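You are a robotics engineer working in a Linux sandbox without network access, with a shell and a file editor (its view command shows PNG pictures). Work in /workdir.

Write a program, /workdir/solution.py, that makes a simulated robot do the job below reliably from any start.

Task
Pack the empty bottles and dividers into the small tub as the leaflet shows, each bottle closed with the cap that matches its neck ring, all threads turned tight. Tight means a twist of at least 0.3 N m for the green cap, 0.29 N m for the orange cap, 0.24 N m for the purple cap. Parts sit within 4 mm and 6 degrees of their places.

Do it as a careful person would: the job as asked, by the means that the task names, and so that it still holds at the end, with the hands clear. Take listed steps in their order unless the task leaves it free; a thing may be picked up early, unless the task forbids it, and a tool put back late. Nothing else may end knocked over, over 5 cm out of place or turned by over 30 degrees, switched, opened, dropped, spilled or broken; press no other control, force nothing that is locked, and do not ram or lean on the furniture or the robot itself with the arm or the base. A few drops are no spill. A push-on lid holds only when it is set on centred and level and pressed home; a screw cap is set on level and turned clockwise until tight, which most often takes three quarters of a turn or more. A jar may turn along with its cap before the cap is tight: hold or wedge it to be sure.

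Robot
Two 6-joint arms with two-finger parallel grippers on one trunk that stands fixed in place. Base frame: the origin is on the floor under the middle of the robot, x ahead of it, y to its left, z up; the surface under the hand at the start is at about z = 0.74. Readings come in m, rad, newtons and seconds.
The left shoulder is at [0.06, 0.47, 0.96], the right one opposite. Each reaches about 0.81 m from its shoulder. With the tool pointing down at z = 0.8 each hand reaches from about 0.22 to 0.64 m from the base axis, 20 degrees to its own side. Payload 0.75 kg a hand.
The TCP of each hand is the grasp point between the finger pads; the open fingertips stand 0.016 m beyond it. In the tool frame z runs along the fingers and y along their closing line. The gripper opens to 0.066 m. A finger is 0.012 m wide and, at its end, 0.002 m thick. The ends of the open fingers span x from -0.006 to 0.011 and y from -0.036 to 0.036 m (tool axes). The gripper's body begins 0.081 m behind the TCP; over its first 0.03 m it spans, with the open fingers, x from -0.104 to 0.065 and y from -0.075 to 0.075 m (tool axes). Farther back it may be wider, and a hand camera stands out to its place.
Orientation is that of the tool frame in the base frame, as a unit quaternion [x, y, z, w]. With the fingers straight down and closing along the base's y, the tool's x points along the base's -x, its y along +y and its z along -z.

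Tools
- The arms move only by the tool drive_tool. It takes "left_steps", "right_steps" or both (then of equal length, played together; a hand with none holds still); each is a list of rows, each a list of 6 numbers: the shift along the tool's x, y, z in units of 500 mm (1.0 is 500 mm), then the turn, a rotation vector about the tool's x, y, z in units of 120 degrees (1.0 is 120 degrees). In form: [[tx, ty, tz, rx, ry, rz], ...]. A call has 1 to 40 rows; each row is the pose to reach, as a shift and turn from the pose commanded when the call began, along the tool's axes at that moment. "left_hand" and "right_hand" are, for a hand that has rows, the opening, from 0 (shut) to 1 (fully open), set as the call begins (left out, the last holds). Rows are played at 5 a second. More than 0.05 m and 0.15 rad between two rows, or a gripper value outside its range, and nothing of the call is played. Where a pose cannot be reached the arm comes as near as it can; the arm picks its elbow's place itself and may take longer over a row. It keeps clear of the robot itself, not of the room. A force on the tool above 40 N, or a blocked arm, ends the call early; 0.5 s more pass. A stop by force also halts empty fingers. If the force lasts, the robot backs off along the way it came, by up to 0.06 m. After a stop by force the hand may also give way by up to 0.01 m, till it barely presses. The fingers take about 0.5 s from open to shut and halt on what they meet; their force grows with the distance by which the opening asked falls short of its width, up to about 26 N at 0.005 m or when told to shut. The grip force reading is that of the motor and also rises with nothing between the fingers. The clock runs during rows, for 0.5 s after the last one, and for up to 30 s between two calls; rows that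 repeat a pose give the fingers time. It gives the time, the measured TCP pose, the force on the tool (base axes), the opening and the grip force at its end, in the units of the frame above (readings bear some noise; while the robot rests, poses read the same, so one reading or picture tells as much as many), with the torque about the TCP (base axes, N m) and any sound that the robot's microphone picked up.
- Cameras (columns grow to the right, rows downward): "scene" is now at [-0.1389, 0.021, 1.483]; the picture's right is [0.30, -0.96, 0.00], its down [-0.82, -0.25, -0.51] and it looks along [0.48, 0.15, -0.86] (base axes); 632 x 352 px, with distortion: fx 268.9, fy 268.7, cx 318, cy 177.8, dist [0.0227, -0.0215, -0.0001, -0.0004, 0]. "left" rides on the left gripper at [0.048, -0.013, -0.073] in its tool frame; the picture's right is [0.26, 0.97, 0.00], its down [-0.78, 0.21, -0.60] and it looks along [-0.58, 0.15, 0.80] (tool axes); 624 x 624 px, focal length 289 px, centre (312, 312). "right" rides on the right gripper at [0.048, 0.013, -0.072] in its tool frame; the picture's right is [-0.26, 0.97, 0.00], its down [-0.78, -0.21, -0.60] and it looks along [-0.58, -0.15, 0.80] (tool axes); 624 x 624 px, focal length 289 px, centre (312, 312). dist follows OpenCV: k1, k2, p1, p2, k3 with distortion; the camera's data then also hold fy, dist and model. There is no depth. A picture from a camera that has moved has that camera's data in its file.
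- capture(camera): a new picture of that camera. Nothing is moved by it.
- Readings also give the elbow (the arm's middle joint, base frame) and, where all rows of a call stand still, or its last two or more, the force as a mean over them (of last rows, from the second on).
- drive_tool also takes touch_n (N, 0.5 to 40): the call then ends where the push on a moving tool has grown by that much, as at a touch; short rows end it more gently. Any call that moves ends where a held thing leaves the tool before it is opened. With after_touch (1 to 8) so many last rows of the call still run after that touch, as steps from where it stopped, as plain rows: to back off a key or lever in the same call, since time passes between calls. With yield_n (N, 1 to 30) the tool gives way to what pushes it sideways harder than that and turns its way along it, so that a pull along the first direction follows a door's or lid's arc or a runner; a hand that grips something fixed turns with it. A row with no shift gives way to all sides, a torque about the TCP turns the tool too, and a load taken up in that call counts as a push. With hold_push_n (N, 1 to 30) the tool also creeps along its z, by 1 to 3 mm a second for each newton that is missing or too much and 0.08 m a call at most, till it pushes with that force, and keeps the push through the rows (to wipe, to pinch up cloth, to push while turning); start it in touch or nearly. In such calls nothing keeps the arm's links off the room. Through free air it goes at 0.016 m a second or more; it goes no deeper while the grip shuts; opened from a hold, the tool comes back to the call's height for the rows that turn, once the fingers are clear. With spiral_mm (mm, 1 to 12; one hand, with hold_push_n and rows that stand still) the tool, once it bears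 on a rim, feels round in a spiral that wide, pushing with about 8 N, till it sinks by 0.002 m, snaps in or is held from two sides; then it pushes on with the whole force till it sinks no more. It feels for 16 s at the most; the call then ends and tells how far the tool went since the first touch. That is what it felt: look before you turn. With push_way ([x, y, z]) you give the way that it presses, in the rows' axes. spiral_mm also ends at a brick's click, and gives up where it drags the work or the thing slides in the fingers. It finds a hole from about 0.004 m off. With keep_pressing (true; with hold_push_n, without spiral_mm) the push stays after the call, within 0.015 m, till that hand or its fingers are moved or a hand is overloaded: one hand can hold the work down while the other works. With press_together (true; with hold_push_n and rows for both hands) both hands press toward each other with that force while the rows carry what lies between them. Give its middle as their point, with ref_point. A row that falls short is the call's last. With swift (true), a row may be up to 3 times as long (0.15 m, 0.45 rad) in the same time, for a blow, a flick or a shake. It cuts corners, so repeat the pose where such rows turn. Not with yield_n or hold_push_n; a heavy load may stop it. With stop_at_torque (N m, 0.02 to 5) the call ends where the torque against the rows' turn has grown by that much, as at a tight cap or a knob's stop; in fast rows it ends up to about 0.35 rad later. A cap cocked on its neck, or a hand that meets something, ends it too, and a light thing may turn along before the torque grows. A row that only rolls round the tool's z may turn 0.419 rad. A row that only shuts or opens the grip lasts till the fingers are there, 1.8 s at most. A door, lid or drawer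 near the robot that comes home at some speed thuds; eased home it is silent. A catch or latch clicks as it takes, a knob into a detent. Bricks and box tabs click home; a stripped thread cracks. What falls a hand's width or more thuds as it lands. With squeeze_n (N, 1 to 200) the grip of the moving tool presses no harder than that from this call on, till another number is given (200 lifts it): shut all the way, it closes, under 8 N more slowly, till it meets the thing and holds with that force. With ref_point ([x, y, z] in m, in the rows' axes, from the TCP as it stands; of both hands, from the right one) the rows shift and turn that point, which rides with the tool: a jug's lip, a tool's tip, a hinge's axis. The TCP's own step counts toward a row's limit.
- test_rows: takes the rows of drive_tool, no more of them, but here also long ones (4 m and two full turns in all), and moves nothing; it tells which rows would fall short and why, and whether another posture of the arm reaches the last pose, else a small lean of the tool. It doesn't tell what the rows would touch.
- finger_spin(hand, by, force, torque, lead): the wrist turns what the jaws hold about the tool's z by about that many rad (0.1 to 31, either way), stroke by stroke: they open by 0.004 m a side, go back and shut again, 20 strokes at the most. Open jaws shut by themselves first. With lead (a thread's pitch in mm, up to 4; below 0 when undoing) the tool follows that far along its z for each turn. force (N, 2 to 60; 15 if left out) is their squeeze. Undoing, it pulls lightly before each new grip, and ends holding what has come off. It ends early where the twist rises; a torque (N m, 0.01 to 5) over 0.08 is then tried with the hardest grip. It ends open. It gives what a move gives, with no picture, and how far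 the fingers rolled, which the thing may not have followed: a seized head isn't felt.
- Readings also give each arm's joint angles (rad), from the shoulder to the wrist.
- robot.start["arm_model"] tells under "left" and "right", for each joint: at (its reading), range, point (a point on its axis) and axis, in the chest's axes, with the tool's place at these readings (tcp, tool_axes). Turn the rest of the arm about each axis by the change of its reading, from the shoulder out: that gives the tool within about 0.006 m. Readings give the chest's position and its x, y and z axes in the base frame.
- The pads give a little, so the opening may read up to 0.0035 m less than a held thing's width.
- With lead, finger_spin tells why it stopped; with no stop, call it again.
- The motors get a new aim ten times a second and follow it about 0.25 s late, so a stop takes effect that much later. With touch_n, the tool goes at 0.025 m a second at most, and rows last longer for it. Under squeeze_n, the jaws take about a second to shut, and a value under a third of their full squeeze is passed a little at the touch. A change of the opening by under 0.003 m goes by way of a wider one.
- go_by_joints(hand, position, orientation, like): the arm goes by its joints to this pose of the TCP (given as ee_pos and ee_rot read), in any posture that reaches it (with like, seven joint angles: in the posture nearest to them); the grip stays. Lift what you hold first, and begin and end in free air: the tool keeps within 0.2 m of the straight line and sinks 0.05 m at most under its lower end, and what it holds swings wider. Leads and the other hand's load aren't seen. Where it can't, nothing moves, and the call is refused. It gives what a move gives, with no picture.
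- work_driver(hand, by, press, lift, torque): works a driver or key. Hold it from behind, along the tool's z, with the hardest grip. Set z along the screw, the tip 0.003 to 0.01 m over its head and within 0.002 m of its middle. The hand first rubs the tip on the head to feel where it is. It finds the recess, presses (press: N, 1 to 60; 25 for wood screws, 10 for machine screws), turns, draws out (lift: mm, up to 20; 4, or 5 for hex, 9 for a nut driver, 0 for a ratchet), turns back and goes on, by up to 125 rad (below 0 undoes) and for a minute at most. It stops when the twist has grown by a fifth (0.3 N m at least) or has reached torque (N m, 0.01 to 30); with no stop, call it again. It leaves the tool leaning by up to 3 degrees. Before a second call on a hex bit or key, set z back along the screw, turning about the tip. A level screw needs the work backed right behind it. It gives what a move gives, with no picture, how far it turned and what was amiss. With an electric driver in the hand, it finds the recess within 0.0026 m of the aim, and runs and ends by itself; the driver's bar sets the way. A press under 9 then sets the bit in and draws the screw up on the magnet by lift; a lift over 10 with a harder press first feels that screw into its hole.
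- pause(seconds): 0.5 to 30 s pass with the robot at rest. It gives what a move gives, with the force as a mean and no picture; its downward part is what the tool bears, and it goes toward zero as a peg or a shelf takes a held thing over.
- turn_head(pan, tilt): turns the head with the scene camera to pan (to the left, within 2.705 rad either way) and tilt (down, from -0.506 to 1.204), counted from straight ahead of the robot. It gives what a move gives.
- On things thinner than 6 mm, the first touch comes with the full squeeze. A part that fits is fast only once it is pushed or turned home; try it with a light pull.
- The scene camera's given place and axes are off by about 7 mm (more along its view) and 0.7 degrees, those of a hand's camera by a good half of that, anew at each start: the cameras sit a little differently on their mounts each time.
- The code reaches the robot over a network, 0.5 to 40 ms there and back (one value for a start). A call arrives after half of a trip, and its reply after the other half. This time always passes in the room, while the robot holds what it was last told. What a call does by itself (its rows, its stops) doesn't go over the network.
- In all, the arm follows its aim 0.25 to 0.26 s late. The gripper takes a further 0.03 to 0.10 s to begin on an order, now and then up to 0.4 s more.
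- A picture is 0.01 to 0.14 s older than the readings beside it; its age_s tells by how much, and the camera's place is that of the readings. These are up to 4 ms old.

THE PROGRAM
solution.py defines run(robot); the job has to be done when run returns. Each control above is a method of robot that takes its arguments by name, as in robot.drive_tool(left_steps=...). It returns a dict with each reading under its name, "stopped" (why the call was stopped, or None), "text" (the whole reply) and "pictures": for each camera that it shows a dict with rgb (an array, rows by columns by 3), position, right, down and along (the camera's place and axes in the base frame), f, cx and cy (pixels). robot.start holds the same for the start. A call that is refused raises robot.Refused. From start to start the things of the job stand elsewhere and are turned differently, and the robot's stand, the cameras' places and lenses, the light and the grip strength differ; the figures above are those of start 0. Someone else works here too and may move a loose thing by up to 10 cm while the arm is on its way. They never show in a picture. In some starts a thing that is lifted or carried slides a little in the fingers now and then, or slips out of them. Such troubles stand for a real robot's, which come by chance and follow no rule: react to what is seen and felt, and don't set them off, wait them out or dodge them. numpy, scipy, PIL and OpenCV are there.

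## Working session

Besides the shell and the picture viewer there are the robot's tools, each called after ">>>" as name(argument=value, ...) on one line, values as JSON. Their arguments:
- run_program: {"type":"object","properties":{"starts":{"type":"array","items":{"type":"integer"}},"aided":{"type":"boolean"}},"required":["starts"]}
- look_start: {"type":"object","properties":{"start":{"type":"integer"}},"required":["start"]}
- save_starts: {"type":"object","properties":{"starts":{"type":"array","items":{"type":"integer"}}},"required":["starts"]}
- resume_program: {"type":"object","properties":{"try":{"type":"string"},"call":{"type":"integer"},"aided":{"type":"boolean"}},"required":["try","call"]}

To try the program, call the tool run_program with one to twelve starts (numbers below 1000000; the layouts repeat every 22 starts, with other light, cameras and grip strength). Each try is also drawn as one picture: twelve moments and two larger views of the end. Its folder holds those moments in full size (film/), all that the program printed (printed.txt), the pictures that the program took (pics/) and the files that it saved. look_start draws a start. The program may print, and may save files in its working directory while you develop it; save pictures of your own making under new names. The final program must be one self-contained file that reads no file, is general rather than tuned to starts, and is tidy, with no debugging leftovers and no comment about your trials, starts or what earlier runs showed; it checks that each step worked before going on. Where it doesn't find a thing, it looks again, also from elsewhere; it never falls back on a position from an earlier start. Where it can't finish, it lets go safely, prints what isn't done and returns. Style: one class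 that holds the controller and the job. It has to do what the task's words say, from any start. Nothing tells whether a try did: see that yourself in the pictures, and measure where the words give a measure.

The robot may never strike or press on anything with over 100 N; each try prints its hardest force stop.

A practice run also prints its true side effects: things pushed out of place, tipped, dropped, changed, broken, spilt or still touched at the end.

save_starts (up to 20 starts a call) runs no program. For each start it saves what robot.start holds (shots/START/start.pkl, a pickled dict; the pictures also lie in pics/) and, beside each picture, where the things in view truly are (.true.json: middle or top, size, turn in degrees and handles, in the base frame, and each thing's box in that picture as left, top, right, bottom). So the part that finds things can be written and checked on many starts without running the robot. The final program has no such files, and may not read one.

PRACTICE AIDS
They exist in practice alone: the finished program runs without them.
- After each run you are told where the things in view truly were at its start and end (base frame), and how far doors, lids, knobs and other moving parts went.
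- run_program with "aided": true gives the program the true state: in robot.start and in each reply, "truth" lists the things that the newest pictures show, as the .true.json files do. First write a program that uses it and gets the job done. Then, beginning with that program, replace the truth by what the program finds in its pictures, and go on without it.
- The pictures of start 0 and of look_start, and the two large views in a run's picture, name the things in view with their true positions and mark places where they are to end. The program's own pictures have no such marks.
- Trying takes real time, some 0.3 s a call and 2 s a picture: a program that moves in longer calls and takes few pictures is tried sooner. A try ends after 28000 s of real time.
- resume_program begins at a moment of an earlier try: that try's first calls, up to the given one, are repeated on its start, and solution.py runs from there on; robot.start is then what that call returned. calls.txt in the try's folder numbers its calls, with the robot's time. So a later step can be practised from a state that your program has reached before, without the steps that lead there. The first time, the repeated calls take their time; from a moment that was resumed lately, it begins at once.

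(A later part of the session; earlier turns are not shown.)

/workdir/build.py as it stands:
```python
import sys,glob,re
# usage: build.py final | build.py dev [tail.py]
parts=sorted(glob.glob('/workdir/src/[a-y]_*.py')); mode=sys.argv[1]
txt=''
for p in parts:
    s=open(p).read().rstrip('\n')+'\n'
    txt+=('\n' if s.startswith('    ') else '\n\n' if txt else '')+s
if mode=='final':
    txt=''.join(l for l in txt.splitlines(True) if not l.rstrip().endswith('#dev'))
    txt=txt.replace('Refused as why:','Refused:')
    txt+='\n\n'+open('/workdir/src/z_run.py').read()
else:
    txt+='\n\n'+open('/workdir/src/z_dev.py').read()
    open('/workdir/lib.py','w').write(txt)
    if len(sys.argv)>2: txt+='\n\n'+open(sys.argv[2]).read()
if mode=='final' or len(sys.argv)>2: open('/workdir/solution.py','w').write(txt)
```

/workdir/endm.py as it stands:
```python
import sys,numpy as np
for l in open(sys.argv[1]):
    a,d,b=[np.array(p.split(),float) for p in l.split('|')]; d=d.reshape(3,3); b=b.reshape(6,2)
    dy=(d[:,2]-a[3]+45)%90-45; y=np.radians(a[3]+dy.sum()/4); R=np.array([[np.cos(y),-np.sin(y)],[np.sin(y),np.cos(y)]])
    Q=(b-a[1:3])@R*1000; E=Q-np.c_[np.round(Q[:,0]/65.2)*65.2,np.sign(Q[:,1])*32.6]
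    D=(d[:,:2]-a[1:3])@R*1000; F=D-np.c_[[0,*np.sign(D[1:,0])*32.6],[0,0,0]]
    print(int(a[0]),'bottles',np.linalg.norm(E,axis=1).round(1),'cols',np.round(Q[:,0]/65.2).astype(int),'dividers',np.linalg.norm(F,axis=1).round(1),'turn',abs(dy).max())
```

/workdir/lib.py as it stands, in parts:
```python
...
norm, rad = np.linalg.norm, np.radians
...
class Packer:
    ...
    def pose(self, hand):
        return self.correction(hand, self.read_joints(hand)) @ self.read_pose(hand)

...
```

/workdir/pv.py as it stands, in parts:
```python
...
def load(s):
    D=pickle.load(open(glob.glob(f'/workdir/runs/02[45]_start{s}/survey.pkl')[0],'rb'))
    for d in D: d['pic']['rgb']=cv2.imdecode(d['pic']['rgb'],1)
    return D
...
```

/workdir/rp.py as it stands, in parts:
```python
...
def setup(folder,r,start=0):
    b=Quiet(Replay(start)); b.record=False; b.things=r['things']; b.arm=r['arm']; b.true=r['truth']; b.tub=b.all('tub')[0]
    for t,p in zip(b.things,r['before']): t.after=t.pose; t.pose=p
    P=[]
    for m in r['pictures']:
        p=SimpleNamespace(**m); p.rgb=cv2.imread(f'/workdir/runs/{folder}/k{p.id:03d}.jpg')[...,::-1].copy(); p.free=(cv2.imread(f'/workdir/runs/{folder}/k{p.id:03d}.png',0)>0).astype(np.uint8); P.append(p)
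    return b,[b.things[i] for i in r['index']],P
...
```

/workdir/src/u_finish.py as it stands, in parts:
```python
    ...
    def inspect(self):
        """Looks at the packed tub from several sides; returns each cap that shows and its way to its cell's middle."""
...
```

```bash
cd /workdir && python3 build.py dev >/dev/null && cat > ib7.py <<'E'
from rp import *
np.set_printoptions(precision=2,suppress=True,linewidth=200)
E=[]
for f,r in pickle.load(open('/tmp/insp.pkl','rb')):
    b,things,P=setup(f,r); tub=things[0]; T=r['truth']; it=iter(P+[None]*5); left=[len(P)]
    b.holder,b.capper='left','right'; b.park=b.travel=lambda *a,**k:None; b.snap=lambda h:next(it); b.tell=lambda *a:None
    def cv(*a): left[0]-=1; return 1 if left[0]>=0 else None
    b.choose_view=cv
    W=b.inspect(); u=np.array([t for t in T if t['name'].endswith('tub')][0]['centre'][:2]); TC=np.array([t['centre'][:2] for t in T if t['name'].endswith(' cap')])
    e=np.array([TC[norm(TC-c.pose[:2,3],axis=1).argmin()]+w[:2]-u-(tub.pose@c.seat-tub.pose)[:2,3] for c,w in W])*1000
    E.append(e); assert len(W)==6
E=np.array(E); print(len(E),'common rms',np.sqrt((E.mean(1)**2).sum(1).mean()),'max',norm(E.mean(1),axis=1).max(),'each rms',np.sqrt((E**2).sum(-1).mean()),'max',norm(E,axis=-1).max())
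E
python3 ib7.py; (time bash pt.sh t/p6.py "[0,3]" "[12,21]") 2>&1 | cut -c1-150; cat src/p_handling.py | sed -n 1,84p
```

```text
29 common rms 0.8205379540278742 max 1.4452768981416633 each rms 1.113550616958675 max 2.66369807773822
  asides 11 drags 1 [] holds 3.9
0 right [ 0.38   -0.175   0.4538] calls 512 t 1094 cpu 16 
  asides 10 drags 1 [] holds 3.4
3 left [0.39   0.175  2.6878] calls 474 t 1021 cpu 16 
  asides 11 drags 1 [] holds 3.8
12 right [ 0.38   -0.175   0.4538] calls 499 t 1070 cpu 14 
  asides 8 drags 1 [] holds 6.8
21 left [0.37   0.185  2.7402] calls 466 t 1005 cpu 15 

real	0m33.163s
user	1m1.140s
sys	0m0.680s
    # ---- Picking up and setting down ----

    def plan_carry(self, hands, thing, grasps, targets, target_cost, landing, others=()):
        """The best way to take the thing and set it on one of the targets, or None.

        The landing lists the shifts from the target that the thing passes on its way down.
        """
        solids, plans = self.solids(thing) + list(others), []
        for hand, (variants, cost) in itertools.product(hands, zip(grasps.poses, grasps.cost)):
            poses = thing.pose @ variants
            paths = np.stack([poses @ shift(z=-0.06), poses @ shift(z=-0.025), poses, shift(z=grasps.rise) @ poses], 1)
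            pick = self.choose(hand, paths, cost, grasps.opening, solids, margin=0.0, comfort=0.012)
            if pick is None or plans and pick.cost > min(plan.cost for plan in plans):
                continue
            plan = SimpleNamespace(
                hand=hand, thing=thing, grasps=grasps, grasp=variants[0], pick=pick,
                spin=variants[pick.index] @ invert(variants[0]), targets=targets, target_cost=target_cost,
                seats=invert(self.tub.pose) @ targets, landing=shift(*np.vstack([landing, np.zeros(3)]).T))
            if self.plan_put(plan, plan.grasp, pick.joints[-1]):
                plan.cost = pick.cost + plan.put.cost
                plans.append(plan)
        return min(plans, key=lambda plan: plan.cost, default=None)

    def plan_put(self, plan, grasp, like=None):
        """Chooses among the plan's targets for a thing that is held like this."""
        plan.put = self.choose(plan.hand, plan.landing @ (plan.targets @ grasp)[:, None], plan.target_cost,
                               plan.grasps.opening, self.solids(plan.thing), margin=0.0, comfort=0.012, like=like)
        plan.target = plan.put and plan.targets[plan.put.index]
        return plan.put is not None

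    def take(self, plan, force=FULL_SQUEEZE):
        """Grips the thing as planned and lifts it; False where it has moved or the fingers miss it."""
        hand, thing, grasps = plan.hand, plan.thing, plan.grasps
        giver = OTHER[hand] if self.arm[OTHER[hand]].held is thing else None
        if not giver:
            self.park(OTHER[hand])
        self.travel(hand, plan.pick.joints[0], grasps.opening)
        if not self.look_at(thing, hand):
            return False
        goal = thing.pose @ plan.spin @ plan.grasp
        self.glide(hand, goal @ shift(z=-0.028))
        if not self.in_place(hand):
            return False
        self.glide(hand, goal, step=0.012)
        self.settle(hand, 0.0015, tries=2)
        got = self.shut(hand, force)
        self.note('take', hand, thing.kind, thing.sort, 'width', got, 'miss', self.miss(hand) * 1000)  #dev
        if not grasps.width[0] < got < grasps.width[1]:
            self.let_go(hand, grasps.opening)
            return False
        hold = squared(invert(self.pose(hand)) @ thing.pose @ plan.spin, plan.grasp)
        if giver:
            self.let_go(giver, grasps.opening)
        self.set_held(hand, thing, hold)
        self.arm[hand].grasp, self.arm[hand].held_width = plan.grasp, got
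        self.glide(hand, shift(z=grasps.rise) @ self.pose(hand), step=0.015)
        if giver:
            self.park(giver)
        return self.holds(hand)

    def in_place(self, hand):
        """Settles the hand before it goes for a grip; one that stays off its aim draws back to begin anew."""
        if self.settle(hand, 0.0015) < 0.0045:
            return True
        self.note('not in place', self.miss(hand) * 1000)  #dev
        self.glide(hand, self.pose(hand) @ shift(z=-0.03))
        self.arm[hand].in_step = False
        return False

    def set_held(self, hand, thing, hold):
        """Notes the pose of the held thing in the tool's frame."""
        arm = self.arm[hand]
        arm.held, arm.hold, arm.load, thing.place = thing, hold, placed_balls(thing, hold), 'hand'

    def holds(self, hand):
        """Whether the fingers still have their thing between them."""
        arm = self.arm[hand]
        if arm.held:
            arm.held.pose = self.pose(hand) @ arm.hold
            if self.width(hand) < 0.6 * arm.held_width - 0.0002:
                self.note('lost', arm.held.kind, self.width(hand), arm.held_width)  #dev
                arm.held.place, arm.held, arm.load = 'lost', None, None
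        return arm.held is not None
```

```bash
cd /workdir && python3 build.py final && sed -n 1,60p solution.py; sed -n '/def route/,/# ---- Looking/p' solution.py | tail -n +14; sed -n '/def lower/,/# ---- The tub/p' solution.py | tail -n +9 | head -175
```

```text
"""Packs dividers and bottles into the tub in the leaflet's order, then screws the caps on tight."""
import contextlib
import itertools
from types import SimpleNamespace

import cv2
import numpy as np
from scipy import ndimage, sparse
from scipy.sparse import csgraph
from scipy.spatial.transform import Rotation

norm, rad = np.linalg.norm, np.radians
X, Y, Z = np.eye(3)

# ---- The robot ----
SIDE = {'left': 1, 'right': -1}
OTHER = {'left': 'right', 'right': 'left'}
SHOULDER = {hand: np.array([0.06, 0.47 * side, 0.96]) for hand, side in SIDE.items()}
UPPER_ARM, FOREARM, WRIST_TO_TCP = np.array([0.0595, 0, 0.3]), 0.3, 0.1998
JOINT_LOW = np.array([-3.054, -1.815, 0.035, -3.054, -1.8326, -3.054])
JOINT_HIGH = np.array([3.054, 1.2217, 3.1067, 3.054, 2.199, 3.054])
OPEN_POSTURE = np.array([0, -0.15, 1.6, 0, 1.1, 0])  # high over the table and well away from the shoulder
REACH = 0.583  # farther from the shoulder, the wrist is too near the stretched arm
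STAND = np.array([0.186, 1, 0.84])  # how far the robot's own stand reaches
FULL_OPENING = 0.066
FULL_SQUEEZE, LIGHT_SQUEEZE = 200, 12
ARM_SPREAD = np.repeat([0.025, 0.025, 0.0008, 0.005], 3)  # how far joint readings and camera mounts may be off
CAMERA_SPREAD = np.repeat([0.001, 0.004], 3)  # and what then remains unknown of a camera's pose


def turn(axis, angle):
    """Poses (4 x 4, batched like angle) that turn about axis 0, 1 or 2."""
    angle = np.asarray(angle, float)
    pose = np.tile(np.eye(4), angle.shape + (1, 1))
    i, j = (axis + 1) % 3, (axis + 2) % 3
    pose[..., i, i] = pose[..., j, j] = np.cos(angle)
    pose[..., j, i] = np.sin(angle)
    pose[..., i, j] = -np.sin(angle)
    return pose


def shift(x=0.0, y=0.0, z=0.0):
    """Poses that shift; the three parts may be arrays."""
    step = np.stack(np.broadcast_arrays(x, y, z), -1)
    pose = np.tile(np.eye(4), step.shape[:-1] + (1, 1))
    pose[..., :3, 3] = step
    return pose


def flat(x, y, yaw, z=0.0):
    """Level poses at a place and heading."""
    return shift(x, y, z) @ turn(2, yaw)


def tool(yaw, pitch=0.0, roll=0.0):
    """Tool attitudes: straight down at pitch 0, else leaning so that the fingers point toward yaw."""
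    return turn(2, yaw) @ turn(1, np.pi - np.asarray(pitch)) @ turn(2, roll)


def invert(pose):
            return np.clip(joints - angle * np.array([0, 1, -0.5, 0, 0, 0]), JOINT_LOW + 0.1, JOINT_HIGH - 0.1)

        def opened(joints, part):
            return joints + part * (OPEN_POSTURE - joints) * [0, 1, 1, 1, 1, 0]

        routes = [[start, goal]]
        for change, amount in itertools.product((raised, opened), (0.2, 0.4, 0.7)):
            up, over = change(start, amount), change(goal, amount)
            routes += [[start, (up + over) / 2, goal], [start, over, goal], [start, up, goal], [start, up, over, goal]]
        for change in (raised, opened) * 50:
            amounts = self.random.uniform(0.1, 0.8, 3)
            middle = change((start + goal) / 2, amounts[2]) + self.random.normal(0, 0.35, 6)
            routes.append([start, change(start, amounts[0] / 2), raised(middle, 0), change(goal, amounts[1] / 2), goal])
        best, best_rating = None, -np.inf
        for route in routes:
            rating = rate(route)
            if rating > best_rating:
                best, best_rating = route, rating
            if rating >= 0:
                break
        if best_rating < -0.022:
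            raise RuntimeError('there is no clear way for the %s arm' % hand)
        return best[1:]

    def travel(self, hand, goal, opening=None):
        """Goes through free air to these joint angles."""
        for _ in range(3):
            if not self.arm[hand].in_step:
                self.jump(hand, self.joints(hand) - [0, 0.025, 0, 0, 0, 0])
            solids = self.solids() + self.arm_solids(OTHER[hand])
            if self.holds(OTHER[hand]):
                solids += solids_of(self.arm[OTHER[hand]].held)
            route = self.route(hand, goal, max(self.width(hand), opening or 0), solids)
            if all(self.swing(hand, joints, opening=opening, rest=(1, 0) * (joints is route[-1])) for joints in route):
                if norm(self.miss(hand, forward(hand, goal))[:3]) < 0.014:
                    return
                self.arm[hand].in_step = False
        raise RuntimeError('the %s arm did not get where it should' % hand)

    def park(self, hand):
        pose = shift(0.27, 0.5 * SIDE[hand], 1.04) @ tool(0.35 * SIDE[hand], 0.1)
        if norm(self.miss(hand, pose)[:3]) > 0.03:
            self.travel(hand, inverse(hand, pose)[0][0])

    # ---- Looking ----

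    # ---- Making room ----

    def owner(self, thing):
        """The hand on the thing's side of the rack."""
        return 'left' if thing.pose[1, 3] > self.rack.pose[1, 3] else 'right'

    def free_spots(self, thing, hand, keep_out, taker):
        """Free places within the hand's reach from which the taker can go on with the thing, and their cost."""
        bottle, side = thing.kind == 'bottle', SIDE[hand]
        x, y, yaw = grid(np.arange(self.edge + 0.03, self.back - 0.03, 0.02), side * np.arange(-0.2, 0.54, 0.015),
                         rad([140, 160, 180, 200, 220, 0] if bottle else [0, 90, 180, 270]))
        poses, balls = resting(thing.kind, (x, y, yaw)), balls_of(thing)
        points = carry(poses, balls[:, :3])
        room = (gap(points, self.solids(thing)[1:] + keep_out) - balls[:, 3]).min(1)
        free = (room > 0.018) & (points[..., 0].min(1) > self.edge + 0.022) & (abs(points[..., 1]).max(1) < 0.52)
        poses, room, yaw = poses[free], room[free], yaw[free]
        cost = 60 * np.maximum(0.035 - room, 0) + 3 * abs(yaw - np.pi) * bottle
        if taker == hand:
            cost += 25 * abs(side * poses[:, 1, 3] - (0.5 if hand == self.capper else 0.3))
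            cost += 10 * abs(poses[:, 0, 3] - self.edge - 0.06) * (not bottle)
        grasps = neck_grasps() if bottle else cap_grasps([0])
        paths = above(poses @ grasps.poses[0, 0] @ turn(2, 0 if bottle else 0.4 * side), 0, 0.1)
        joints, strain = self.strain(taker, paths)
        if bottle:
            joints = joints[strain.argmin(0), np.arange(len(paths)), 0]
            cost += 800 * np.maximum(0.01 - self.clearance(taker, joints, grasps.opening, self.solids(thing)[1:]), 0)
        return poses, cost + np.minimum(strain.min(0), 100 * norm(poses[:, :3, 3] - SHOULDER[taker], axis=1))

    def set_down(self, plan):
        """Lays the held thing on the plan's spot on the table, and looks whether it lies there."""
        hand, thing = plan.hand, plan.thing
        if not self.bring_over(plan) or not self.check_hold(hand, [self.snap(hand)]):
            return False
        self.lower(hand, plan.target @ invert(self.arm[hand].hold), (0.012, 0.0005))
        low = self.pose(hand)
        self.let_go(hand, plan.grasps.opening)
        thing.pose = plan.target
        return thing.kind == 'cap' and self.left_behind(hand, thing, low) or self.look_at(thing, hand)

    def lay_back(self, plan):
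        """Lays a bottle or cap that the hand could not fit on the table, to take it anew."""
        if self.holds(plan.hand):
            plan.targets, plan.target_cost = self.free_spots(plan.thing, plan.hand, self.station_room(), plan.hand)
            plan.landing = shift(z=np.array([0.07, 0]))
            if not self.plan_put(plan, plan.grasp):
                raise RuntimeError('there is no room to lay the %s %s down' % (plan.thing.sort, plan.thing.kind))
            self.park(OTHER[plan.hand])
            self.set_down(plan)

    def put_aside(self, thing, keep_out, taker=None, first=None):
        """Lays a bottle or cap on a free spot, a bottle if possible with its neck toward the robot."""
        for _ in range(5):
            if thing.place == 'lost':
                self.find_again(thing)
            grasps, plan = body_grasps() if thing.kind == 'bottle' else cap_grasps([0, 20, 35, 50]), None
            for hand in sorted(self.free_hands(), key=lambda hand: hand != (first or self.owner(thing))):
                if plan is None:
                    spots, cost = self.free_spots(thing, hand, keep_out, taker or hand)
                    plan = self.plan_carry([hand], thing, grasps, spots, cost, [0.07 * Z])
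            if plan is None:
                break
            if self.take(plan, LIGHT_SQUEEZE if thing.kind == 'cap' else FULL_SQUEEZE) and self.set_down(plan):
                return
        raise RuntimeError('the %s %s could not be moved' % (thing.sort, thing.kind))

    # ---- Setting things into the tub ----

    def watch(self, plan):
        """Sends the other hand to where its camera sees the held thing come down, and how it sits in the pads."""
        hand, point, across = OTHER[plan.hand], plan.target[:3, 3] + 0.04 * Z, plan.put.path[-1, :3, 1]
        toward = heading(across * ((point - SHOULDER[hand]) @ across))
        others = [solid for joints in plan.put.joints for solid in self.arm_solids(plan.hand, joints)]
        view = self.choose_view(hand, point, 0.26, rad(50), toward, others)
        if view is not None:
            self.travel(hand, view, FULL_OPENING)

    def come_over_tub(self, plan):
        """Brings the held thing over one of its seats and the other hand to watch; returns both hands' pictures."""
        for _ in range(4):
            plan.targets = self.tub.pose @ plan.seats
            if not self.holds(plan.hand):
                return None
            if not self.plan_put(plan, invert(self.arm[plan.hand].hold)):
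                self.bring_tub()
                continue
            if not self.bring_over(plan):
                return None
            self.watch(plan)
            pictures = [self.snap(hand) for hand in SIDE]
            if self.spot(self.tub, pictures):
                return pictures
            before = self.tub.pose
            self.find_again(self.tub)
            self.park(OTHER[plan.hand])
            if distance(before, self.tub.pose) < 0.005 and self.bring_over(plan):
                self.watch(plan)
                return [self.snap(hand) for hand in SIDE]
        raise RuntimeError('the tub is out of reach')

    def insert(self, plan, heights, tolerance):
        """Lowers the held thing into its place by way of these heights, steering by both cameras till it goes in."""
        hand, thing, arm = plan.hand, plan.thing, self.arm[plan.hand]
        foot = [-BOTTLE_HALF, 0, 0, 1] if thing.kind == 'bottle' else [0, 0, -DIVIDER_HEIGHT / 2, 1]
        pictures, aligned, blocked = self.come_over_tub(plan), False, 0
        for _ in range(6 if thing.kind == 'bottle' else 2 * len(FEEL)):
            if not pictures or not self.check_hold(hand, pictures, self.tub):
                return False
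            thing.seat = plan.seats[plan.put.index]
            goal = self.tub.pose @ shift(*FEEL[max(blocked - 1, 0)]) @ thing.seat @ invert(arm.hold)
            focus = (arm.hold @ foot)[:3]
            step = norm(self.miss(hand, shift(z=heights[0]) @ goal, focus)[:3])
            self.glide(hand, shift(z=heights[0]) @ goal)
            self.settle(hand, tolerance, focus, 6)
            if aligned and step < 5 * tolerance:
                if self.lower(hand, goal, heights[1:2], focus):
                    self.settle(hand, tolerance, focus, 3)
                    if self.lower(hand, goal, heights[2:], focus):
                        self.let_go(hand, plan.grasps.opening, 'tub')
                        return self.sits(thing)
                self.glide(hand, shift(z=heights[0] + 0.012 - self.pose(hand)[2, 3] + goal[2, 3]) @ self.pose(hand))
                aligned, blocked = False, blocked + 1
            else:
                aligned = True
            pictures = [self.snap(hand) for hand in SIDE]
            self.spot(self.tub, pictures)
        if thing.kind == 'divider':
            raise RuntimeError('a %s divider does not go into the tub' % thing.sort)
        self.lay_back(plan)
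        return False

    def sits(self, thing):
        """Looks whether a thing that was let go sits in its place; if not, it counts as lying where it is seen."""
        pictures = [self.snap(hand) for hand in SIDE]
        self.spot(self.tub, pictures)
        seated, spread = thing.pose, np.repeat([0.0007, 0], 3) + freedom(thing, PLAY[thing.kind], 0)
        for attempt in range(2):
            thing.pose = seated
            shown, = self.fit([thing], pictures, lambda _: spread)
            if shown > SURE[thing.kind] and abs(thing.pose[2, 3] - seated[2, 3]) < 0.003:
                thing.pose = seated
                return True
            if not attempt:
                pictures = self.look_around(seated[:3, 3])
                self.spot(self.tub, pictures)
                seated = thing.pose
        thing.place, best = 'lost', (SURE[thing.kind], seated)
        for rise, pivot in itertools.product((0.015, 0.03, 0.045, 0.06, 0.075), (0, 0.12, -0.12, 0.24, -0.24)):
            thing.pose = shift(z=rise) @ seated @ turn(1, pivot)
            shown = thing.kind == 'divider' and self.fit([thing], pictures, lambda thing: 1.5 * HELD['divider'])[0]
            if shown > best[0]:
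                thing.place, best = 'rim', (shown, thing.pose)
        thing.pose = best[1]
        return False

    def pack(self, thing, pick_up, heights, tolerance):
        """Gets a thing into the tub; pick_up takes it and returns the plan, or None if that failed."""
        for _ in range(6):
            if thing.place == 'lost':
                self.find_again(thing)
            self.bring_tub()
            plan = pick_up()
            if plan and self.insert(plan, heights, tolerance):
                return
        raise RuntimeError('the %s %s could not be packed' % (thing.sort, thing.kind))

    # ---- Bringing the tub into reach ----

    def station_cost(self, places, capper):
        """How badly the tub serves at these places, with its +y side toward the holding arm.

        The capping arm has to come straight down on that row, the other one to reach it from the side.
        """
        poses, holder = flat(*places.T), OTHER[capper]
        row = carry(poses, np.array([[x, CELL[1], 0] for x in (-CELL[0], CELL[0])]))[..., :2]
```

```bash
cd /workdir && grep -v '#dev' src/q_tub.py; grep -v '#dev' src/r_dividers.py;  grep -v '#dev' src/s_bottles.py; awk 'length>120' solution.py | wc -l; grep -n -i -E "start [0-9]|trial|run [0-9]|earlier|todo|debug" solution.py
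```

```text
    # ---- Bringing the tub into reach ----

    def station_cost(self, places, capper):
        """How badly the tub serves at these places, with its +y side toward the holding arm.

        The capping arm has to come straight down on that row, the other one to reach it from the side.
        """
        poses, holder = flat(*places.T), OTHER[capper]
        row = carry(poses, np.array([[x, CELL[1], 0] for x in (-CELL[0], CELL[0])]))[..., :2]
        near, far = (norm(row - SHOULDER[hand][:2], axis=-1).max(1) for hand in (capper, holder))
        askew = wrap(heading(SHOULDER[holder][:2] - row.mean(1)) - places[:, 2] - np.pi / 2)
        rack = gap(poses[:, :3, 3] + (TABLE + 0.012) * Z, solids_of(self.rack))
        stand = row[..., 0].min(1) + 0.18 * poses[:, 0, 1] - STAND[0]  # room for the hand that comes from the side
        cost = (askew / 0.12) ** 2 + excess(near, 0.51, 0.01) + excess(near, 0.526, 0.002) + excess(far, 0.69, 0.015)
        cost += excess(0.15, rack, 0.008) + excess(0.04, stand, 0.008) + excess(0.13, places[:, 0] - self.edge, 0.015)
        for divider in self.all('divider', place='rack'):
            cost += excess(0.03, tub_room(places, placed_balls(divider, divider.pose)), 0.003)
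        return cost

    def choose_sides(self):
        """The arm that has the more room beside the rack screws the caps on; the tub's station is on its side."""
        options = []
        for hand, side in SIDE.items():
            places = np.stack(grid(np.arange(0.3, 0.55, 0.005), side * np.arange(0.05, 0.35, 0.005),
                                   np.pi / 2 + side * rad(np.arange(40, 90, 3))), -1)
            cost = self.station_cost(places, hand) + 30 * side * self.rack.pose[1, 3]
            options.append((cost.min(), hand, places[cost.argmin()]))
        _, self.capper, self.station = min(options)
        self.holder = OTHER[self.capper]

    def station_room(self):
        """Where nothing may lie, so that the tub can be turned round."""
        return [block(shift(*self.station[:2], TABLE), [0, 0, 0.2], 0.125)]

    def tub_way(self, goal):
        """Places (x, y, yaw) along which the tub can slide to the goal, around the rack and loose things."""
        start, step, turns = place_of(self.tub.pose), 0.015, 18
        x, y = start[0] + step * np.arange(-28, 20), start[1] + step * np.arange(-38, 39)
        x = x[(x > min(self.edge + 0.07, start[0] - step)) & (x < max(0.7, start[0] + step))]
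        y = y[abs(y) < max(0.34, abs(start[1]) + step)]
        places = np.stack(np.meshgrid(x, y, start[2] + np.arange(turns) * np.pi / turns, indexing='ij'), -1)
        fixed = [placed_balls(thing, thing.pose) for thing in [self.rack] + self.all('divider', place='rack')]
        fixed.append([[self.back + 1, start[1], 0, 1]])
        loose = [placed_balls(thing, thing.pose) for thing in self.loose()]
        toll = 1 + excess(0.03, tub_room(places, np.vstack(fixed)), 0.005)
        if loose:
            toll += 4 * np.clip(1 - tub_room(places, np.vstack(loose)) / 0.02, 0, 1)
        toll += 20 * np.maximum(places[..., 0] - 0.55, 0)
        index = np.arange(toll.size).reshape(toll.shape)
        tails, heads, lengths = [], [], []
        for move in list(itertools.product((-1, 0, 1), repeat=3))[:13]:
            inner = tuple(slice(max(d, 0), n + min(d, 0)) for d, n in zip(move[:2], toll.shape))
            tails.append(index[inner].ravel())
            heads.append(np.roll(index, move, (0, 1, 2))[inner].ravel())
            lengths.append(norm(move) * (toll.flat[tails[-1]] + toll.flat[heads[-1]]))
        tails, heads, lengths = map(np.concatenate, (tails, heads, lengths))
        graph = sparse.csr_matrix((lengths, (tails, heads)), (toll.size,) * 2)
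        first, last = ((norm(places[..., :2] - end[:2], axis=-1) + abs(wrap(places[..., 2] - end[2], np.pi))).argmin()
                       for end in (start, goal))
        previous, nodes = csgraph.dijkstra(graph, False, last, return_predecessors=True)[1], [first]
        while nodes[-1] != last:
            nodes.append(previous[nodes[-1]])
        way = np.vstack([start, places.reshape(-1, 3)[nodes[1:-1]], goal])
        way[:, 2] = np.unwrap(way[:, 2], period=np.pi)
        for _ in range(3):
            way[1:-1] = (way[:-2] + 2 * way[1:-1] + way[2:]) / 4
        return way

    def drag_tub(self, way):
        """Pinches the wall where that takes the tub farthest along the way, and slides it there."""
        grasps, cargo, drag = wall_grasps(), self.cargo(self.tub), None
        poses = flat(*way.T, TABLE) @ grasps.poses[:, None]
        paths = np.concatenate([poses[:, :1] @ shift(z=-0.06), poses], 1)
        solids, balls = self.solids(self.tub, *cargo), hand_balls(grasps.opening)
        inside = gap(carry(poses[:, 0], balls[:, :3]), [solid for thing in cargo for solid in solids_of(thing)])
        cost = np.where((inside - balls[:, 3]).min(1) > 0.002, grasps.cost, np.inf)
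        for count in range(len(way), 1, -1):
            options = [self.choose(hand, paths[:, :count + 1], cost, grasps.opening, solids)
                       for hand in self.free_hands()]
            drag = min(filter(None, options), key=lambda option: option.cost, default=None)
            if drag:
                break
        if drag is None:
            raise RuntimeError('the tub is out of reach')
        hand = drag.hand
        self.park(OTHER[hand])
        self.travel(hand, drag.joints[0], grasps.opening)
        if not self.look_at(self.tub, hand):
            return
        goal = self.tub.pose @ grasps.poses[drag.index]
        self.glide(hand, goal @ shift(z=-0.028))
        if not self.in_place(hand):
            return
        self.glide(hand, goal, step=0.012)
        if grasps.width[0] < self.shut(hand) < grasps.width[1]:
            hold = invert(self.pose(hand)) @ self.tub.pose
            held_up = shift(z=max(-self.miss(hand)[2] - 0.004, 0))  # a leaning finger may rest on the rim
            joints = [nearest_joints(hand, held_up @ pose, like) for pose, like in zip(drag.path[1:], drag.joints[1:])]
            self.follow(hand, np.vstack([np.linspace(a, b, 3)[1:] for a, b in zip(joints, joints[1:])]))
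            self.settle(hand, 0.003, tries=2)
            self.move(self.tub, flat(*place_of(self.pose(hand) @ hold), TABLE))
        self.let_go(hand, grasps.opening)
        self.look_at(self.tub, hand)

    def steer_tub(self, goal):
        """Slides and turns the full tub toward the goal: the fingers, dipped in among the necks, push the bottles."""
        step = goal - place_of(self.tub.pose)
        step[2] = np.clip(step[2], -1.7, 1.7)
        slack = 0.006 if abs(step[2]) > 0.4 else 0.015  # a long turn wedges the fingers between two bottles
        play = np.r_[slack * step[:2] / max(norm(step[:2]), 0.01), PADDLE_PLAY * np.clip(step[2] / 0.05, -1, 1)]
        grasps = shift(z=PADDLE_HEIGHT) @ tool(rad([90, -90]))
        moves = np.vstack([np.linspace(0, step + play, 12), step])

        def path(grasp):
            poses = flat(*(place_of(self.tub.pose) + moves).T, TABLE) @ grasp
            return np.concatenate([above(poses[:1], 0.085)[0], poses])

        paths = np.array([path(grasp) for grasp in grasps])
        paddle = (self.choose(self.capper, paths, 0, PADDLE_WIDTH, [])
                  or self.choose(self.holder, paths, 0, PADDLE_WIDTH, []))
        if paddle is None:
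            raise RuntimeError('the tub is out of reach')
        hand = paddle.hand
        self.park(OTHER[hand])
        self.travel(hand, paddle.joints[0], PADDLE_WIDTH)
        if not self.look_at(self.tub, hand):
            return
        poses = path(grasps[paddle.index])
        if self.lower(hand, poses[1], (0.05, 0)):
            self.glide(hand, poses[-2], step=0.008, angle=0.07)
            self.glide(hand, poses[-1], step=0.008)
            self.move(self.tub, poses[-1] @ invert(grasps[paddle.index]))
        self.glide(hand, shift(z=0.085) @ self.pose(hand), step=0.012)
        self.look_at(self.tub, hand)

    def clear_way(self, way):
        """Lays aside what lies in the tub's way or at its station; tells whether anything did."""
        keep_out = [block(flat(*place, TABLE), [*TUB_HALF, 0.2]) for place in way] + self.station_room()
        moved = False
        for thing in sorted(self.loose(), key=lambda thing: (thing.kind != 'bottle', -abs(thing.pose[1, 3]))):
            balls = placed_balls(thing, thing.pose)
            if (gap(balls[:, :3], keep_out[2:]) - balls[:, 3]).min() < 0.008:
                self.put_aside(thing, keep_out)
                moved = True
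        return moved

    def bring_tub(self, half_turns=0, slack=6):
        """Slides the tub to where both arms can work on it; a full one can also be turned round."""
        least = self.station_cost(self.station[None], self.capper)[0]
        yaw, full = place_of(self.tub.pose)[2], len(self.all('bottle', place='tub')) == 6
        left = wrap(self.station[2] - yaw, np.pi) - SIDE[self.capper] * half_turns * np.pi
        for attempt in range(12):
            place = place_of(self.tub.pose)
            left, yaw = left - wrap(place[2] - yaw), place[2]
            cost = self.station_cost(np.array([place, place + [0, 0, np.pi]]), self.capper).min()
            if attempt:
                slack = max(3, 3 * attempt - 1 if full else attempt + 1)
            if cost < least + slack and (abs(left) < 1 or not half_turns):
                return
            if full:
                self.steer_tub(np.r_[self.station[:2], yaw + left])
            else:
                way = self.tub_way(self.station)
                if not self.clear_way(way):
                    self.drag_tub(way)
        raise RuntimeError('the tub could not be brought into reach')
    # ---- Dividers ----

    def pick_up_divider(self, divider, slot):
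        """Slot 0 takes the long divider, -1 and 1 the short ones; their middle is left free, where they cross it."""
        yaws = abs(slot) * np.pi / 2 + np.array([0, np.pi])
        targets = self.tub.pose @ flat(slot * RIB, 0, yaws, FLOOR + DIVIDER_HEIGHT / 2)
        places, landing, plan = [-0.024, 0.024] if slot else [0], [0.13 * Z, 0.06 * Z], None
        if divider.place != 'hand':
            plan = self.plan_carry(SIDE, divider, divider_grasps(places, 0.115), targets, 0, landing)
        if plan is None or divider.place == 'rack' and plan.cost > 8:
            if divider.place != 'hand' and not self.hold_out(divider):
                return None
            plan = self.plan_carry([self.capper], divider, divider_grasps(places, 0.01), targets, 0, landing,
                                   self.arm_solids(self.holder))
        if plan is None:
            raise RuntimeError('the %s divider cannot be handed over' % divider.sort)
        return plan if self.take(plan) else None

    def hold_out(self, divider):
        """The holding arm takes a divider that is too far for the other one by its end, and holds it out."""
        side = SIDE[self.holder]
        end = side * np.sign(divider.pose[1, 0])
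        targets = flat(np.arange(0.3, 0.42, 0.02), -0.02 * side, end * side * np.pi / 2, TABLE + 0.18)
        grasps = divider_grasps([end * (DIVIDER_LENGTH[divider.sort] / 2 - 0.03)], 0.115)
        grasps.cost = 30 * (grasps.poses[:, 0, 0, 2] + 0.6 * end) ** 2
        plan = self.plan_carry([self.holder], divider, grasps, targets, 0, [0.001 * Z])
        if plan is None:
            raise RuntimeError('the %s divider is out of reach' % divider.sort)
        return self.take(plan) and self.bring_over(plan) and self.check_hold(self.holder, [self.snap(self.holder)])

    def pack_dividers(self):
        for divider, slot in zip(self.all('divider'), (0, 1, -1)):
            self.pack(divider, lambda: self.pick_up_divider(divider, slot), (0.104, 0.076, 0.055, 0.03, 0.001), 0.0008)
    # ---- Bottles ----

    def row_of(self, hand):
        """The row of cells on the hand's side, as the sign of its y in the tub."""
        toward_holder = (SHOULDER[self.holder] - self.tub.pose[:3, 3]) @ self.tub.pose[:3, 1] > 0
        return 1 if toward_holder == (hand == self.holder) else -1

    def in_cell(self, colour, row):
        """The bottle in this cell, or None."""
        packed = self.all('bottle', sort=colour, place='tub')
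        return next((bottle for bottle in packed if bottle.seat[1, 3] * row > 0), None)

    def pick_up_bottle(self, bottle):
        """Takes it by the neck, for the nearer free cell of its colour; it may have to be laid round first."""
        for _ in range(2):
            for hand in (self.owner(bottle), OTHER[self.owner(bottle)]):
                row = self.row_of(hand) * (-1 if self.in_cell(bottle.sort, self.row_of(hand)) else 1)
                targets = self.tub.pose @ cell(bottle.sort, row) @ turn(2, rad(np.arange(0, 360, 10))) @ UPRIGHT
                landing = [0.075 * row * self.tub.pose[:3, 1] + 0.125 * Z, 0.11 * Z, 0.05 * Z]
                plan = self.plan_carry([hand], bottle, neck_grasps(), targets, 0, landing)
                if plan:
                    return plan if self.take(plan) else None
            self.put_aside(bottle, self.station_room())
        return None

    def pack_bottles(self):
        for colour in COLUMNS:
            for bottle in sorted(self.all('bottle', sort=colour), key=lambda bottle: self.owner(bottle) != self.holder):
                self.pack(bottle, lambda: self.pick_up_bottle(bottle), (0.11, 0.08, 0.05, 0.025, 0.001), 0.0015)
0
```

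```bash
cd /workdir && python3 build.py final && python3 lint.py solution.py | tail -1; python3 -c "import solution"; cp solution.py v/final_035.py; rm -rf v/src_035; cp -r src v/src_035; diff v/final_034.py solution.py | wc -l
```

```text
undefined: set()
30
```

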